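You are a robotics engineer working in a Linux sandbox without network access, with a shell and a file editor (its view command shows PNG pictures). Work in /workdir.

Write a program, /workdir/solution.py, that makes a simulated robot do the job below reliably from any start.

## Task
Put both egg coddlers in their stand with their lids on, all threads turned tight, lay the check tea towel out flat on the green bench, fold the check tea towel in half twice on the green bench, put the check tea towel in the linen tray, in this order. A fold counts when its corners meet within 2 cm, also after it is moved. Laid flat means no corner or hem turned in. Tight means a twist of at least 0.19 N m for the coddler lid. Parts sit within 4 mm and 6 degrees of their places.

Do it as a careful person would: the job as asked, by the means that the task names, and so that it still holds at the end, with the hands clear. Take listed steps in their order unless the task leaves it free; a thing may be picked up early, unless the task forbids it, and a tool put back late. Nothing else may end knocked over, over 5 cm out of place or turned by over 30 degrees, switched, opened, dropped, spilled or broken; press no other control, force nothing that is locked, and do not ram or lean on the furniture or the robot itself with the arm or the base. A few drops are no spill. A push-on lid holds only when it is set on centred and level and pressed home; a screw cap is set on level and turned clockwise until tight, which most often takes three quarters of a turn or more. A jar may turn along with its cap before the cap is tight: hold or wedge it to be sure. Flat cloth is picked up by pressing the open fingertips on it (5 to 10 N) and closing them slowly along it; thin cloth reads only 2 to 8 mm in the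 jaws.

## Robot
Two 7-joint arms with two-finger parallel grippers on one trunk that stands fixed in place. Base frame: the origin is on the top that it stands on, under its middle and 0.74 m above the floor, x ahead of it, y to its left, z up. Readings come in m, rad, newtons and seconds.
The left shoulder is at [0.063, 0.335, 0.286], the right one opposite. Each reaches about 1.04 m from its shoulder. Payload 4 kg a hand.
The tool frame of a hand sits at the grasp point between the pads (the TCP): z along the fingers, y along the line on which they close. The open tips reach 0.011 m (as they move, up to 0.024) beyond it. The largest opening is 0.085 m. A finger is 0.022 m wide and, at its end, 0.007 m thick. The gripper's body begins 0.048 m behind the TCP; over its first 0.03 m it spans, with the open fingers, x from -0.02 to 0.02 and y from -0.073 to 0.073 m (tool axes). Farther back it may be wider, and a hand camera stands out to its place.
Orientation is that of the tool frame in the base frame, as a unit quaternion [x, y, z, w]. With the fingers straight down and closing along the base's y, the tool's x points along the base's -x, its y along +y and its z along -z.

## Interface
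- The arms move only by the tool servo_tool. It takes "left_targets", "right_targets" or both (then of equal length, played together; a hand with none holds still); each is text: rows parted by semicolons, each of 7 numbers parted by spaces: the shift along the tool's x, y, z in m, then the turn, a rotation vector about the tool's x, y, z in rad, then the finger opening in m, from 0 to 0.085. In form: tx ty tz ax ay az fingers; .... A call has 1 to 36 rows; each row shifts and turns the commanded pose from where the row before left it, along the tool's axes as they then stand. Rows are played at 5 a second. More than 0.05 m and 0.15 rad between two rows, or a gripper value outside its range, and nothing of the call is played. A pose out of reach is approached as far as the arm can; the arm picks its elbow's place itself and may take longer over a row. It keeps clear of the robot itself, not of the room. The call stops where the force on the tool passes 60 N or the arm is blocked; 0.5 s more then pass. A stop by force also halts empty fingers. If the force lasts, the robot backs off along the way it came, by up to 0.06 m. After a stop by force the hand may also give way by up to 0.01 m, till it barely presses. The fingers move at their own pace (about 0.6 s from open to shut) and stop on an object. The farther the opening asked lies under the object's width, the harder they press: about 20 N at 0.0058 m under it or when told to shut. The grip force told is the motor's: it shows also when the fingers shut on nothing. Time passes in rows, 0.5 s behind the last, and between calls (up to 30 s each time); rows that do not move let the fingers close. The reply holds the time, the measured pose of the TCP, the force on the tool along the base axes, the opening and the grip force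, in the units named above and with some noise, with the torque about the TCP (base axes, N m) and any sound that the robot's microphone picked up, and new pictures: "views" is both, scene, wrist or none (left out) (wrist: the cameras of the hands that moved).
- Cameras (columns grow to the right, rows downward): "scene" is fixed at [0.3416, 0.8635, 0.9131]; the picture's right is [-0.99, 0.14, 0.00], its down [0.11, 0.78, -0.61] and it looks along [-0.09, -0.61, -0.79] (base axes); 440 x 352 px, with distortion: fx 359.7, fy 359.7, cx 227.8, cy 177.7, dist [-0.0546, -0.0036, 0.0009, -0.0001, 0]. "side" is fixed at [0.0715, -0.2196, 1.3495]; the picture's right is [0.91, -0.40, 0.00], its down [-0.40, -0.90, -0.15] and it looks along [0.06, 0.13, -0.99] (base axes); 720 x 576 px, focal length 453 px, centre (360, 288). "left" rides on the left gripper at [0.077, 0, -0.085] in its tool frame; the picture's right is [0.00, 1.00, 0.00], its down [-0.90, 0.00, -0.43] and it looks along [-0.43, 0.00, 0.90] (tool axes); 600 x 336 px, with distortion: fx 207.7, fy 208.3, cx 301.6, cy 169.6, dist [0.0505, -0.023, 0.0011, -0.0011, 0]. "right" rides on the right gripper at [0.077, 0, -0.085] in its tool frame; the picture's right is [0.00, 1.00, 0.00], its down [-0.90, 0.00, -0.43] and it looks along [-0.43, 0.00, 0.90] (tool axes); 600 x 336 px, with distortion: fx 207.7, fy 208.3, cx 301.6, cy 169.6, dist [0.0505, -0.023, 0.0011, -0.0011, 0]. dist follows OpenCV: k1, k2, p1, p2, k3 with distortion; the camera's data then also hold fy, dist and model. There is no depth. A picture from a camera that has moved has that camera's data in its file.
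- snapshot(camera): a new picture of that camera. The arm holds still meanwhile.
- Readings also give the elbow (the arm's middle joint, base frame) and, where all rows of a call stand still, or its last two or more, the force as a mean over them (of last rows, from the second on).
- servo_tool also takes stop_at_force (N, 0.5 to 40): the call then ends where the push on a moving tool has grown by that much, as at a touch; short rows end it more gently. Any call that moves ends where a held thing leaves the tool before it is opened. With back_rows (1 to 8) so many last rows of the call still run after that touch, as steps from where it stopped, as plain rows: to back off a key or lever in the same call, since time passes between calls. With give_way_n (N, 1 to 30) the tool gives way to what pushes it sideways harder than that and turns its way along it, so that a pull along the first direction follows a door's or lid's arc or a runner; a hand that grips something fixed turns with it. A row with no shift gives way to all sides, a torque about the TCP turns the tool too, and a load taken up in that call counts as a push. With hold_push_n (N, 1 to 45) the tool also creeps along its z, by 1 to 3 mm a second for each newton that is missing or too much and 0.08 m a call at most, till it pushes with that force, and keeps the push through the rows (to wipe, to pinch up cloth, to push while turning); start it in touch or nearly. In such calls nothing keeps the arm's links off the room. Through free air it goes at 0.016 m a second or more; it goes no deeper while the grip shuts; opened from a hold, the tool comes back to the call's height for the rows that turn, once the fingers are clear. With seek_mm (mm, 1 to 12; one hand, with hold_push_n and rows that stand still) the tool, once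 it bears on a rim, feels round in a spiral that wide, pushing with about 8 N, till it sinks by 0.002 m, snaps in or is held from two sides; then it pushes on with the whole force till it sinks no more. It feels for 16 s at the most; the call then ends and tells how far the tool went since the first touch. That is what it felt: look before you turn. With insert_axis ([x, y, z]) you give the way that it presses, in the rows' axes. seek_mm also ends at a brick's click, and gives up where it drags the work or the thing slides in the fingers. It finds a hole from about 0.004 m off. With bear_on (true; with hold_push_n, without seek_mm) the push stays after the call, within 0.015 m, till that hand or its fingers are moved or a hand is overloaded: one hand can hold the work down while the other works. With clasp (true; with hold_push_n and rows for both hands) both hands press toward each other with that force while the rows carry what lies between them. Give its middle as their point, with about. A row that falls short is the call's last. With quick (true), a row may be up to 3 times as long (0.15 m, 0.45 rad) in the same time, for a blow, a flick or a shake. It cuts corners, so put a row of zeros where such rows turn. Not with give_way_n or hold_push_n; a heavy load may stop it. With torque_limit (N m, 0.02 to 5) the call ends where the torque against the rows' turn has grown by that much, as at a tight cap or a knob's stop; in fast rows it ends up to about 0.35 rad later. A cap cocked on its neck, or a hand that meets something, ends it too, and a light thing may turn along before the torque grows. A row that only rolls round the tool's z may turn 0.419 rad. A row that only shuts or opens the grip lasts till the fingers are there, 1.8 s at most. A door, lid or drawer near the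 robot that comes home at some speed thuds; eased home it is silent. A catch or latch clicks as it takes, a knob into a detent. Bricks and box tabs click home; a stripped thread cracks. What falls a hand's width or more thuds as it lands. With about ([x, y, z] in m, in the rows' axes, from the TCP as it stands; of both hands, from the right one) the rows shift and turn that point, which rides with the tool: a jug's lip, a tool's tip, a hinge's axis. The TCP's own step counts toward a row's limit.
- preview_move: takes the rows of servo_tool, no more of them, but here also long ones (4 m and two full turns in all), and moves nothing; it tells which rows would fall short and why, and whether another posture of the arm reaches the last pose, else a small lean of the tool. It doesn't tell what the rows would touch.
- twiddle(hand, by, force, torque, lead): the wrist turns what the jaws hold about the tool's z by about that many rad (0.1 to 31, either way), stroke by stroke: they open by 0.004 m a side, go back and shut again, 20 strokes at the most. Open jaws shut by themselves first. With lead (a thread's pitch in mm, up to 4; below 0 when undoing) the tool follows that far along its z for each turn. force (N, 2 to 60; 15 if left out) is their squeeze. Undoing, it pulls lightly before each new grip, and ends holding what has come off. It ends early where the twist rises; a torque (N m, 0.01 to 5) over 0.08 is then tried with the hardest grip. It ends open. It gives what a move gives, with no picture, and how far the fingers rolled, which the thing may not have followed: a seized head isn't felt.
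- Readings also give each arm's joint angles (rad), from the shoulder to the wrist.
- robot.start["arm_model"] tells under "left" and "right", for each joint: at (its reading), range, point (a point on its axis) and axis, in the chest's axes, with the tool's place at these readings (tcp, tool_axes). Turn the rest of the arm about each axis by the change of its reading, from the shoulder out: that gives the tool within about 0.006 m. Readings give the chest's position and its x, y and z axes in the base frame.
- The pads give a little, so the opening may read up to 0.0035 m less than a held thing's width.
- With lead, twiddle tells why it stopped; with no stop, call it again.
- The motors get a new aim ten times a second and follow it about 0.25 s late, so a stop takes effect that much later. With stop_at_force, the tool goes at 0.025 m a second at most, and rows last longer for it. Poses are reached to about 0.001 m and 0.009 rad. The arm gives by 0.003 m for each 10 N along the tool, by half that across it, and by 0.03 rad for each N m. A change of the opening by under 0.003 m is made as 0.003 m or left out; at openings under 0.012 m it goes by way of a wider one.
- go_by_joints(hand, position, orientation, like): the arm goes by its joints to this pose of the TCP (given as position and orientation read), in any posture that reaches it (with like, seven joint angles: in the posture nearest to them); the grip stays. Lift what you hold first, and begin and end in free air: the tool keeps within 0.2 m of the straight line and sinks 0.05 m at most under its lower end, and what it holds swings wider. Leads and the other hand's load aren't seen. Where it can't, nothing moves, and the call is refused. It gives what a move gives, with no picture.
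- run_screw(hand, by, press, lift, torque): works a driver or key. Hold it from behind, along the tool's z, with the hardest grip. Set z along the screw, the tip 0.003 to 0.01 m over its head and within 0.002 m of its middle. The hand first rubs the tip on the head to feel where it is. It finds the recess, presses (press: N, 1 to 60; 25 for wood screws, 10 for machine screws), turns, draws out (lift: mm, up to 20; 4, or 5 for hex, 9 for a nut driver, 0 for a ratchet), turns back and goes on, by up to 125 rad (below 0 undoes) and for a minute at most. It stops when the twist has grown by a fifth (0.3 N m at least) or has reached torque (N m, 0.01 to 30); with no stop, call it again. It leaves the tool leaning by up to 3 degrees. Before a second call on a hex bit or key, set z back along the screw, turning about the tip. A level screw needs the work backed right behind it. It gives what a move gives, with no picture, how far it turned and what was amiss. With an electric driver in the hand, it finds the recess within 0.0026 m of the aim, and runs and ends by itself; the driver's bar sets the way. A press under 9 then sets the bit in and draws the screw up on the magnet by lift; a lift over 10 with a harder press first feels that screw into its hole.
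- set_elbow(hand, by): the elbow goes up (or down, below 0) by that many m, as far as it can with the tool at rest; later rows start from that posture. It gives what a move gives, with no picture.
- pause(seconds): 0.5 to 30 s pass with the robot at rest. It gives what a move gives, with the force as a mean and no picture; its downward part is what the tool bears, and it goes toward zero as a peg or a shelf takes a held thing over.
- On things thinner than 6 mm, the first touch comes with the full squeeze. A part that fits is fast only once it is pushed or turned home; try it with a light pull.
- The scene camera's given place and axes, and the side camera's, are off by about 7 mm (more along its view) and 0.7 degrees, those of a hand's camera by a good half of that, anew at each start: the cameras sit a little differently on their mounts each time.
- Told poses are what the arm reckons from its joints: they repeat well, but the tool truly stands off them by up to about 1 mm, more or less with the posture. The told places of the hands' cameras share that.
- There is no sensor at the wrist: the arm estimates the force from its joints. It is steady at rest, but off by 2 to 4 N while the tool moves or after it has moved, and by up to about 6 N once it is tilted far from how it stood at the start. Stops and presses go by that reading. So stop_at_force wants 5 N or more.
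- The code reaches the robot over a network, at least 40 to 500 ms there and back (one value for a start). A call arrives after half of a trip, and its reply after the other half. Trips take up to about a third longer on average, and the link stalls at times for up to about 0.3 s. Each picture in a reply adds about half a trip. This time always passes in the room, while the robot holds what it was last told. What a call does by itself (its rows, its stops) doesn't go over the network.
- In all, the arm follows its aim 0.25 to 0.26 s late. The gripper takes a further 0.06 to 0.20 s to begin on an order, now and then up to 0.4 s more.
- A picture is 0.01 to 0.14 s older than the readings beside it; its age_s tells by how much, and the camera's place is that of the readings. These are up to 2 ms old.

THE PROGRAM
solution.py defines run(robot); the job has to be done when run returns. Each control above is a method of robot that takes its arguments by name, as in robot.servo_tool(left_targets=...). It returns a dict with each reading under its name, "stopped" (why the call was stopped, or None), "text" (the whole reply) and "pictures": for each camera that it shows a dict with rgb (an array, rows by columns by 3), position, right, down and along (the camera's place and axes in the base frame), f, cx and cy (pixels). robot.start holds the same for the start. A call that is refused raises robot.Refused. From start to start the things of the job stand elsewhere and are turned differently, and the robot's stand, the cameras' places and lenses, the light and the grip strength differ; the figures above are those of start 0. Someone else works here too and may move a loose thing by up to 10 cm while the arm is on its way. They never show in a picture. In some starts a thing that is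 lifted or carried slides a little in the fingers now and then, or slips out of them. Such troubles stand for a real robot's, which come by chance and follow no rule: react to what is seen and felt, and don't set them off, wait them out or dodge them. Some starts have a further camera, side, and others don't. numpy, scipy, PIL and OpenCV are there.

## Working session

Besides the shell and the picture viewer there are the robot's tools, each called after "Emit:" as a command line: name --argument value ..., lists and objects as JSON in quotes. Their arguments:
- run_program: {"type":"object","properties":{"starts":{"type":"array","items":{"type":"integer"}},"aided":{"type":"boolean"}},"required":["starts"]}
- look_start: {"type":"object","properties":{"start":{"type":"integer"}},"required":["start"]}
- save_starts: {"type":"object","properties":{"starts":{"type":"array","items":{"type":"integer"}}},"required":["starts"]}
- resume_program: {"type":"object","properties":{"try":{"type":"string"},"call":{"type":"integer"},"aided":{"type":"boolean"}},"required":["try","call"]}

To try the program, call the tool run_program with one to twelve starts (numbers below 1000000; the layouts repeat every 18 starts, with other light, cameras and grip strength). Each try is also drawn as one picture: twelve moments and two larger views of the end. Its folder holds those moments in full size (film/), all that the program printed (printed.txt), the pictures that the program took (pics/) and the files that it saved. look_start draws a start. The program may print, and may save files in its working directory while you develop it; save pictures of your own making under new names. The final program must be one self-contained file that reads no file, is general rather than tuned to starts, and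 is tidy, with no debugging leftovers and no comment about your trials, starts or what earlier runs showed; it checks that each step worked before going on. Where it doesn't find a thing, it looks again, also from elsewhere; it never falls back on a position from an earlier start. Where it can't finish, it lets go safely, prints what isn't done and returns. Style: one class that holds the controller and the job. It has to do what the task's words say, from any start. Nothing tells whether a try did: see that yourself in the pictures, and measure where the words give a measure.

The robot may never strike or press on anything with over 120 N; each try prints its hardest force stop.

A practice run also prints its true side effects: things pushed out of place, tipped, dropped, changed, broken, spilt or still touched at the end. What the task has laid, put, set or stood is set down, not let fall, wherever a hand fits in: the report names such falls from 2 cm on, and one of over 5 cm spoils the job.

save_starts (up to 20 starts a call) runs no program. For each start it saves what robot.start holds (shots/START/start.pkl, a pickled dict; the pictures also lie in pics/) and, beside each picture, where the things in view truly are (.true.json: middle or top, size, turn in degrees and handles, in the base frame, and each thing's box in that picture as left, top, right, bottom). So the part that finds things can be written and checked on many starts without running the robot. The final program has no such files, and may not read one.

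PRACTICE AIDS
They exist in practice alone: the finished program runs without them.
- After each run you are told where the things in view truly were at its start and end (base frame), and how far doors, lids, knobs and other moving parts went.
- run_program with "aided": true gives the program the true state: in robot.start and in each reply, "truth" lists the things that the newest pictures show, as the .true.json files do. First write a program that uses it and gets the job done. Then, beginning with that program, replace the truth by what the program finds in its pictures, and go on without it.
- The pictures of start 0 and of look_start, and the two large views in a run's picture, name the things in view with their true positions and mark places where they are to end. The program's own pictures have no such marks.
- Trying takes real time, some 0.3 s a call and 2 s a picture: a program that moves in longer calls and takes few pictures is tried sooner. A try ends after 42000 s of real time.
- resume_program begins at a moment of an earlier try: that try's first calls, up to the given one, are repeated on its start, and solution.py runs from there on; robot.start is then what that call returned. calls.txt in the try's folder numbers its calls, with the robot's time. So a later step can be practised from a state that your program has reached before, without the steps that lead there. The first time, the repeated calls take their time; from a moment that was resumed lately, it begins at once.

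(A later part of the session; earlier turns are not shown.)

```bash
cd /workdir && ls && ls src dev && wc -l src/*
```

```text
build.sh
dev
pics
runs
shots
show_starts.py
solution.py
src
start0
tile.py
view
dev:
base.py
cam.py
crop.py
data.py
devbase.py
e1.py
e2.py
e3.py
e4.py
e5.py
e6.py
e7.py
fake.py
fit.py
kin0.py
layouts.py
mk.py
model.py
off.py
old40.txt
old40b.txt
rc.py
show.sh
states.py
t1.py
t4.py
t6.py
t7.py
t8.py
top.py
tops.py
v1.py
x1.py
x2.py
x3.py
x4.py
x5.py
x6.py
x7.py
x8.py
x9.py
xc.py
y1.py
y2.py
z1.py
z2.py

src:
00_head.py
10_motion.py
20_camera.py
30_coddlers.py
40_seeing.py
45_cloth.py
50_towel.py
  159 src/00_head.py
  256 src/10_motion.py
  317 src/20_camera.py
  274 src/30_coddlers.py
   93 src/40_seeing.py
  190 src/45_cloth.py
  274 src/50_towel.py
 1563 total
```

```bash
cd /workdir && cat src/00_head.py src/10_motion.py
```

```text
"""Close two egg coddlers and stand them in their stand; spread, fold and stow a tea towel.

A pose is the vector (x, y, z, yaw, tilt, roll). The hand camera sits on the side that yaw points to;
a positive tilt swings the fingers from straight down toward that side, a positive roll to its left.
"""
import cv2
import numpy as np
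from scipy import ndimage, optimize
from scipy.spatial.transform import Rotation

HANDS = ("left", "right")
OPEN = 0.085
TO_WRIST = 0.31
SHOULDER = 0.286
MAST = ((0.0, 0.0, 0.025, 2.0), (0.0, 0.0, 0.055, 0.12))   # upright cylinders: x, y, radius, top

BENCH_DEPTH = 0.68
CELL = 0.004                        # grain of the maps of the bench
SURVEY = (((0.32, 0.14, 0.33, -1.57, 0.2), (0.4, 0.3, 0.33, 0, 0.15), (0.3, 0.3, 0.33, 1.57, 0.3),
           (0.24, 0.54, 0.33, 1.57, 0.15)),
          ((0.12, 0.62, 0.25, 1.57, 0), (0.42, 0.5, 0.25, 0, 0.1), (0.42, 0.1, 0.25, 0, 0.1)),
          ((0.3, 0.5, 0.22, 0.8, -0.1), (0.28, 0.12, 0.22, -0.8, -0.1), (0.36, -0.12, 0.3, -1.57, 0.3)))

WELL, WELL_FLOOR = 0.036, 0.012     # a well's distance from the stand's middle, and its floor
LID_RESTS = 0.0525                  # height of a lid's lower edge while it rests loose on a jar
SEATED = 0.0897                     # the TCP is below this while it presses on a lid that is home
FEEL = 0.001 * np.array([(0, 0), (3, 0), (-3, 0), (0, 3), (0, -3), (6, 0), (-6, 0), (9, 0), (-9, 0)])
SWEEP = 5.4                         # turn of one screwing stroke
BULK = {"jar": [(0.027, 0.058)], "lid": [(0.029, 0.013), (0.012, 0.035)],
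        "coddler": [(0.029, 0.063), (0.012, 0.085)]}                      # radius and top
GRIPS = {"jar": (0.053, 0.028), "lid": (0.0236, 0.0155), "coddler": (0.0236, 0.065)}   # width, height of tips

LONG, SHORT = 0.432, 0.314          # the towel's sides
FINE = 0.002                        # grain of the map of the towel
TIP = 0.026                         # height of the TCP while the fingertips stand on cloth
BITE = 0.031                        # how far from a hem it is pinched
RUN_UP = 0.014                      # a scooping finger comes down this far outside the cloth
TRAY = np.array([0.1375, 0.1075])   # half of the tray's length and width


def wrap(angle):
    return (angle + np.pi) % (2 * np.pi) - np.pi


def heading(angle):
    return np.stack([np.cos(angle), np.sin(angle)], -1)


def bearing(vector):
    return np.arctan2(vector[..., 1], vector[..., 0])


def norm(vector):
    return np.linalg.norm(vector, axis=-1)


def unit(vector):
    return vector / norm(vector)[..., None]


def tool_axes(pose):
    """The tool's x, y and z as the columns of a matrix, for one pose or an array of them."""
    c, s = np.cos(pose[..., 3]), np.sin(pose[..., 3])
    ct, st = np.cos(pose[..., 4]), np.sin(pose[..., 4])
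    x, y, z = (np.stack(axis, -1) for axis in ((ct * c, ct * s, st), (s, -c, 0 * c), (st * c, st * s, -ct)))
    cr, sr = np.cos(pose[..., 5:]), np.sin(pose[..., 5:])
    return np.stack([x, cr * y + sr * z, cr * z - sr * y], -1)


def stance(place, z=0.0, yaw=0.0, tilt=0.0):
    """The pose, or the poses, at these places."""
    place = np.asarray(place, float)
    return np.stack(np.broadcast_arrays(place[..., 0], place[..., 1], z, yaw, tilt, 0), -1)


def leftward(vector):
    return vector[..., ::-1] * [-1, 1]


def raised(pose, by):
    return pose + stance((0, 0), by)


def at_height(pose, z):
    pose = np.array(pose, float)
    pose[..., 2] = z
    return pose


def blend(start, end, steps):
    """Evenly spaced states after start, up to end, along the last axis but one."""
    share = np.linspace(0, 1, steps + 1)[1:, None]
    return start[..., None, :] + share * (end - start)[..., None, :]


def tip_reach(gap):
    """How far the fingertips stand beyond the TCP at this opening."""
    return np.interp(gap, [0, 0.035, 0.058, OPEN], [0.027, 0.0255, 0.021, 0.012])


def hand_balls(gap):
    """Balls (x, y, z, radius) in the tool frame that cover the hand; the first two are the tips."""
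    tip, half = tip_reach(gap), gap / 2
    pairs = [(0, half + 0.002, tip - 0.008, 0.008), (0, half + 0.005, tip - 0.026, 0.012),
             (0, half + 0.012, -0.035, 0.017), (0, max(half + 0.01, 0.04), -0.065, 0.021),
             (0, 0.015, -0.115, 0.04), (0.085, 0.033, -0.097, 0.022)]
    middle = [(0.08, 0, -0.097, 0.022), (0, 0, -0.07, 0.022)]
    middle += [(0, 0, -back, 0.047) for back in (0.16, 0.21, 0.26, TO_WRIST)]
    return np.array([(x, side * y, z, r) for x, y, z, r in pairs for side in (1, -1)] + middle)


def cylinder_gap(balls, cylinders):
    """Distances between balls (..., 4) and upright cylinders (n, 4), as (..., n)."""
    across = norm(balls[..., None, :2] - cylinders[:, :2]) - cylinders[:, 2]
    above = balls[..., None, 2] - cylinders[:, 3]
    outside = np.hypot(np.maximum(across, 0), np.maximum(above, 0))
    return outside + np.minimum(np.maximum(across, above), 0) - balls[..., None, 3]


def grid(x0, x1, y0, y1, cell):
    """Places on the bench as a picture: rows run along x and columns along y."""
    return np.stack(np.meshgrid(np.arange(x0, x1, cell), np.arange(y0, y1, cell), indexing="ij"), -1)


def sample(image, pixels):
    return cv2.remap(image, pixels, None, cv2.INTER_LINEAR)


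def largest(mask, weights=1):
    """The connected part of a mask that holds the most weight."""
    labels, count = ndimage.label(mask)
    sums = ndimage.sum_labels(mask * weights, labels, np.arange(count + 1))
    return (labels == np.argmax(sums)) & mask


def summit(values):
    """Row and column of the highest value, to a fraction, and that value (0 if it lies on the edge)."""
    row, column = np.unravel_index(np.argmax(values), values.shape)
    if not (0 < row < values.shape[0] - 1 and 0 < column < values.shape[1] - 1):
        return np.array([row, column], float), 0.0
    lines = np.array([values[row - 1:row + 2, column], values[row, column - 1:column + 2]])
    return [row, column] + lines @ (-0.5, 0, 0.5) / (lines @ (-1, 2, -1) + 1e-9), values[row, column]


def body(*rings, core=(0, 0)):
    """Points of a convex body: level rings (radius, height), drawn out round a core of these half sizes."""
    out = heading((np.arange(32) + 0.5) * np.pi / 16)
    return np.vstack([np.c_[radius * out + np.sign(out) * core, np.full(32, z)] for radius, z in rings])


SHAPES = {"jar": body((0.0268, 0.02), (0.0268, 0.046), (0.0244, 0.0562)),
          "lid": body((0.028, 0.011), (0.0095, 0.0335)),
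          "coddler": body((0.0268, 0.02), (0.0268, 0.046), (0.028, 0.061), (0.0095, 0.0835)),
          "stand": body((0.0305, 0.001), (0.0305, 0.0105), core=(0.0405, 0.005)),
          "tray": body((0.013, 0.001), (0.013, 0.027), core=(0.126, 0.095))}
LOOKS = {"jar": ("grey", 0.046), "lid": ("grey", 0.011), "coddler": ("grey", 0.058),
         "stand": ("brown", 0.01), "tray": ("tan", 0.025)}   # the layer that shows a thing, height of its outline


class Job:
    """The controller of the two arms, and the job that they do."""

    def __init__(self, robot):
        self.robot = robot
        self.now = dict(robot.start)
        self.grip = {hand: OPEN for hand in HANDS}
        chest = np.array(self.now["chest position"])
        self.arms = {}
        for hand in HANDS:
            arm = {key: np.array(value, float) for key, value in robot.start["arm_model"][hand].items()}
            arm["point"] += chest
            arm["tcp"] += chest
            arm["axis"] /= norm(arm["axis"])[:, None]
            arm["tool_axes"] = Rotation.from_matrix(arm["tool_axes"].T).as_matrix()
            self.arms[hand] = arm
        self.base = {hand: self.arms[hand]["point"][0, :2] for hand in HANDS}
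        self.mount = {hand: np.zeros(6) for hand in HANDS}
        self.bench = {"back": -0.1}
        self.things, self.settled, self.cloth, self.overview = [], [], np.zeros((0, 2)), []
        self.taken = self.towel = self.tray_home = None
        self.lane, self.nearest, self.misses = 0.0, 0.18, 0
        self.chance = np.random.default_rng(0)

    # ------------------------------------------------------------------ readings and rows

    def call(self, control, **arguments):
        reply = getattr(self.robot, control)(**arguments)
        self.now.update(reply)
        return reply

    def pose(self, hand):
        axes = Rotation.from_quat(self.now[hand + "_orientation"]).as_matrix()
        return np.r_[self.now[hand + "_position"], bearing(axes[:, 0]), np.arcsin(axes[2, 0]),
                     np.arctan2(-axes[2, 1], -axes[2, 2])]

    def gap(self, hand):
        return self.now[hand + "_finger_gap"]

    def play(self, paths, grips=None, **options):
        """Play one row for each pose of the hands' paths. Returns why it stopped, or None."""
        texts = {}
        for hand, path in paths.items():
            places = np.vstack([self.now[hand + "_position"], path[:, :3]])
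            turns = Rotation.concatenate([Rotation.from_quat(self.now[hand + "_orientation"]),
                                          Rotation.from_matrix(tool_axes(path))])
            back = turns[:-1].inv()
            openings = np.broadcast_to((grips or {}).get(hand, self.grip[hand]), len(path))
            rows = np.c_[back.apply(np.diff(places, axis=0)), (back * turns[1:]).as_rotvec(), openings]
            texts[hand] = [" ".join(f"{value:.5f}" for value in row) for row in rows]
            self.grip[hand] = float(openings[-1])
        for first in range(0, len(path), 36):
            targets = {hand + "_targets": "; ".join(rows[first:first + 36]) for hand, rows in texts.items()}
            stopped = self.call("servo_tool", **targets, **options)["stopped"]
            if stopped:
                return stopped
        return None

    def roll(self, hand, turns, grips, **options):
        """Rows that stay in place and only roll about the fingers or work them."""
        turns, grips = np.broadcast_arrays(turns, grips)
        self.grip[hand] = float(grips[-1])
        rows = "; ".join(f"0 0 0 0 0 {turn:.4f} {grip:.4f}" for turn, grip in zip(turns, grips))
        return self.call("servo_tool", **{hand + "_targets": rows}, **options)["stopped"]

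    def fingers(self, hand, opening):
        self.roll(hand, [0], opening)
        return self.gap(hand)

    def paced(self, corners, step=0.042, ease=False):
        """Rows along the lines through the hands' corners, all hands keeping time."""
        lines = {}
        for hand, way in corners.items():
            lines[hand] = np.vstack([self.pose(hand), way])
            lines[hand][0, 3] = lines[hand][1, 3] - wrap(lines[hand][1, 3] - lines[hand][0, 3])
        moves = np.stack([np.diff(line, axis=0) for line in lines.values()])
        effort = np.maximum(norm(moves[..., :3]) / step, norm(moves[..., 3:]) / 0.135).max(0)
        clock = np.r_[0, np.cumsum(effort + 1e-6)]
        share = np.linspace(0, 1, int(clock[-1] * (1.5 if ease else 1)) + 2)[1:]
        ticks = clock[-1] * (share ** 2 * (3 - 2 * share) if ease else share)
        return {hand: np.stack([np.interp(ticks, clock, column) for column in line.T], -1)
                for hand, line in lines.items()}

    def move(self, hand, way, grip=None, step=0.042, **options):
        """Go in straight lines through one pose or several. Returns why it stopped, or None."""
        return self.play(self.paced({hand: way}, step), None if grip is None else {hand: grip}, **options)

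    def go(self, hand, way, **options):
        """A move through free air, which has to arrive."""
        stopped = self.move(hand, way, **options)
        if stopped or norm(self.pose(hand)[:3] - np.atleast_2d(way)[-1, :3]) > 0.012:
            raise RuntimeError(f"the {hand} hand did not arrive: {stopped or 'out of reach'}")

    # ------------------------------------------------------------------ planning

    def chain(self, hand, angles):
        """Joint points, joint axes, TCP and tool axes for a batch of joint angles."""
        arm = self.arms[hand]
        turn, shift = np.tile(np.eye(3), (len(angles), 1, 1)), np.zeros((len(angles), 3))
        points, axes = [], []
        for point, axis, angle in zip(arm["point"], arm["axis"], (angles - arm["at"]).T):
            points.append(turn @ point + shift)
            axes.append(turn @ axis)
            turn = turn @ Rotation.from_rotvec(angle[:, None] * axis).as_matrix()
            shift = points[-1] - turn @ point
        return np.stack(points, 1), np.stack(axes, 1), turn @ arm["tcp"] + shift, turn @ arm["tool_axes"]

    def arm_balls(self, hand, angles, gap):
        """Balls that cover the hand, then the forearm, then the upper arm, in the base frame."""
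        points, _, tcp, axes = self.chain(hand, angles)
        local = hand_balls(gap)
        centres = np.concatenate([tcp[:, None] + local[:, :3] @ axes.transpose(0, 2, 1),
                                  blend(points[:, 5], points[:, 3], 4), blend(points[:, 3], points[:, 1], 5)], 1)
        radii = np.r_[local[:, 3], [0.05] * 9]
        return np.concatenate([centres, np.broadcast_to(radii[:, None], centres.shape[:2] + (1,))], -1)

    def follow(self, hand, paths, angles=None):
        """Joint angles along a batch of paths, as the servo would find them, and what they miss by."""
        angles = np.broadcast_to(self.now[hand + "_joint angles"] if angles is None else angles, (len(paths), 7))
        course, misses, limits = [], [], self.arms[hand]["range"]
        for poses in paths.transpose(1, 0, 2):
            for _ in range(3):
                points, axes, tcp, turned = self.chain(hand, angles)
                twist = Rotation.from_matrix(tool_axes(poses) @ turned.transpose(0, 2, 1)).as_rotvec()
                error = np.c_[poses[:, :3] - tcp, twist]
                slopes = np.concatenate([np.cross(axes, tcp[:, None] - points), axes], -1)
                square = slopes.transpose(0, 2, 1) @ slopes + 1e-4 * np.eye(6)
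                ease = np.clip(angles, limits[:, 0] + 0.25, limits[:, 1] - 0.25) - angles
                rest = error[..., None] - slopes.transpose(0, 2, 1) @ ease[..., None]
                angles = angles + np.clip(ease + (slopes @ np.linalg.solve(square, rest))[..., 0], -0.4, 0.4)
            course.append(angles)
            misses.append(norm(error[:, :3]))
        return np.stack(course, 1), np.stack(misses, 1)

    def slack(self, hand, paths, gap=None, skip=(), angles=None, beside=None):
        """For each path, the least room (m) that it leaves to joint limits, the robot and the things.

        beside holds the joint angles of the other arm along the paths, if that moves too.
        """
        course, misses = self.follow(hand, paths, angles)
        limits = self.arms[hand]["range"]
        rooms = [0.12 * np.minimum(course - limits[:, 0], limits[:, 1] - course).min(-1),
                 0.12 * (course[..., 3] - 0.35), 0.05 - 10 * misses]
        balls = self.arm_balls(hand, course.reshape(-1, 7), self.grip[hand] if gap is None else gap)
        balls = balls.reshape(course.shape[:2] + (-1, 4))
        other = HANDS[hand == "left"]
        fixed = np.array(MAST + ((*self.base[other], 0.05, 0.35),))
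        rooms.append(cylinder_gap(balls, fixed).min((-1, -2)) - 0.012)
        rooms.append(cylinder_gap(balls[:, :, :-7], np.array([(*self.base[hand], 0.05, 0.35)])).min((-1, -2)) - 0.012)
        rooms.append((balls[..., 0] - balls[..., 3]).min(-1) - self.bench["back"] - 0.01)
        rooms.append((balls[:, :, 2:, 2] - balls[:, :, 2:, 3]).min(-1) + 0.01)
        things = [cylinder for thing in self.things if not any(thing is one for one in skip)
                  for cylinder in self.cylinders(thing)]
        if things:
            rooms.append(2 * cylinder_gap(balls, np.array(things)).min((-1, -2)))
        if beside is None:
            theirs = self.arm_balls(other, np.array([self.now[other + "_joint angles"]]), self.grip[other])[0]
        else:
            theirs = self.arm_balls(other, beside.reshape(-1, 7), gap).reshape(course.shape[:2] + (1, -1, 4))
        apart = norm(balls[..., None, :3] - theirs[..., :3]) - balls[..., None, 3] - theirs[..., 3]
        rooms = np.array(rooms + [apart.min((-1, -2)) - 0.012])
        if angles is None:      # a tight spot that the arm is in already must not keep it from leaving
            rooms -= np.minimum(rooms[..., :1] - 0.01, 0) * np.linspace(1, 0, rooms.shape[-1])
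        return np.min(rooms, axis=(0, 2))

    def twist(self, hand, poses):
        """How far the hand is turned in these poses from the way that its arm points."""
        return wrap(poses[..., 3] - bearing(poses[..., :2] - self.base[hand]))

    def routes(self, hand, start, goals, over, varied=False):
        """Paths from start to the goals: up to the height over, round the arm's base, and down.

        Varied ones, but for the first, swerve to the arm's own side and time their parts by chance.
        """
        start, goals = np.broadcast_arrays(start, goals)
        ends = []
        for pose in (start, goals):
            away = pose[..., :2] - self.base[hand]
            ends.append(np.stack([norm(away), bearing(away), np.maximum(pose[..., 2], over),
                                  self.twist(hand, pose), pose[..., 4], pose[..., 5]], -1))
        share, swerve = np.linspace(0, 1, 17)[:, None], 0
        if varied:
            amount = np.linspace(0, 1, len(goals))[:, None, None] ** 0.5
            late, early = 0.4 * amount * self.chance.random((2, len(goals), 1, 6))
            swerve = amount * self.chance.random(late.shape) * np.sin(np.pi * share)
            swerve *= (0.08, np.sign(self.base[hand][1]), 0.1, 0, 0, 0)
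            share = np.clip((share - late) / (1 - late - early), 0, 1)
        polar = ends[0][..., None, :] + share * (ends[1] - ends[0])[..., None, :] + swerve
        arc = np.concatenate([self.base[hand] + polar[..., :1] * heading(polar[..., 1]), polar[..., 2:]], -1)
        arc[..., 3] += polar[..., 1]
        first, last = arc[..., 0, :], arc[..., -1, :]
        return np.concatenate([blend(at_height(first, start[..., 2]), first, 3), arc[..., 1:, :],
                               blend(last, at_height(last, goals[..., 2]), 5)], -2)

    def pick_route(self, hand, goals, over, gap=None, skip=(), merit=0.0):
        """The best of the routes to several goals that would all do, or None if none is free."""
        start = self.pose(hand)
        paths = self.routes(hand, start, goals, over)
        room = self.slack(hand, paths, gap, skip)
        turning = norm(paths[:, -1, 3:] - paths[:, 0, 3:])
        best = np.argmax(np.minimum(room, 0.03) + np.where(room > 0, merit - 0.002 * turning, -1))
        return paths[best] if room[best] > 0 else None

    def elbow_up(self, hand, pose):
        """Joint angles that reach a pose with the elbow up."""
        azimuth, sense = bearing(pose[:2] - self.base[hand]), np.sign(self.arms[hand]["axis"][0, 2])
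        seed = [sense * azimuth, 0.4, 0, 1.8, 0, 1.0, sense * wrap(pose[3] - azimuth)]
        return self.follow(hand, np.tile(pose, (1, 4, 1)), np.array(seed))[0][0, -1]

    def rest(self, hand):
        return stance(self.base[hand] + [0.32, 0], 0.33, 0, 0.15)

    def unwind(self, hand, pose):
        """Go by the joints to a pose in free air, into the posture with the elbow up."""
        self.call("go_by_joints", hand=hand, position=pose[:3].tolist(), like=self.elbow_up(hand, pose).tolist(),
                  orientation=Rotation.from_matrix(tool_axes(pose)).as_quat().tolist())

    def lift_elbow(self, hand, slump=0.01):
        """Bring an elbow that has swung sideways, and so sunk by more than slump, back up."""
        points = self.chain(hand, np.array([self.now[hand + "_joint angles"]]))[0][0]
        line = (points[5] - points[1]) / norm(points[5] - points[1])
        out = points[3] - points[1] - line * (line @ (points[3] - points[1]))
        missing = norm(out) * norm(line[:2]) - out[2]
        if missing > slump:
            self.call("set_elbow", hand=hand, by=float(missing))

    def planned(self, hand, plan):
        """The path that plan() gives from here or, failing that, from a fresh posture."""
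        self.lift_elbow(hand, 0.07)
        path = plan()
        if path is None:
            here = self.pose(hand)
            away = here[:2] - self.base[hand]
            fresh = stance(self.base[hand] + away * max(1, 0.32 / norm(away)), max(here[2], 0.22), bearing(away))
            self.move(hand, self.routes(hand, here, fresh, 0.22))
            self.unwind(hand, fresh)
            path = plan()
        return path

    def travel(self, hand, goals, grip=None, over=0.2, needed=True):
        """Take the empty hand through the air to one of these poses, the earlier ones preferred."""
        goals = np.atleast_2d(goals)
        if norm(self.pose(hand)[:3] - goals[0, :3]) < 0.005 and abs(wrap(self.pose(hand)[3] - goals[0, 3])) < 0.05:
            return True
        path = self.planned(hand, lambda: self.pick_route(hand, goals, over, grip, merit=-0.003 * np.arange(len(goals))))
        if path is not None:
            self.go(hand, path, grip=grip)
        elif needed:
            raise RuntimeError(f"the {hand} hand finds no free way")
        return path is not None

    def park(self, hand):
        side = np.sign(self.base[hand][1])
        self.travel(hand, self.rest(hand) + stance((0, side * 0.05)), grip=OPEN)
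        self.lift_elbow(hand)
```

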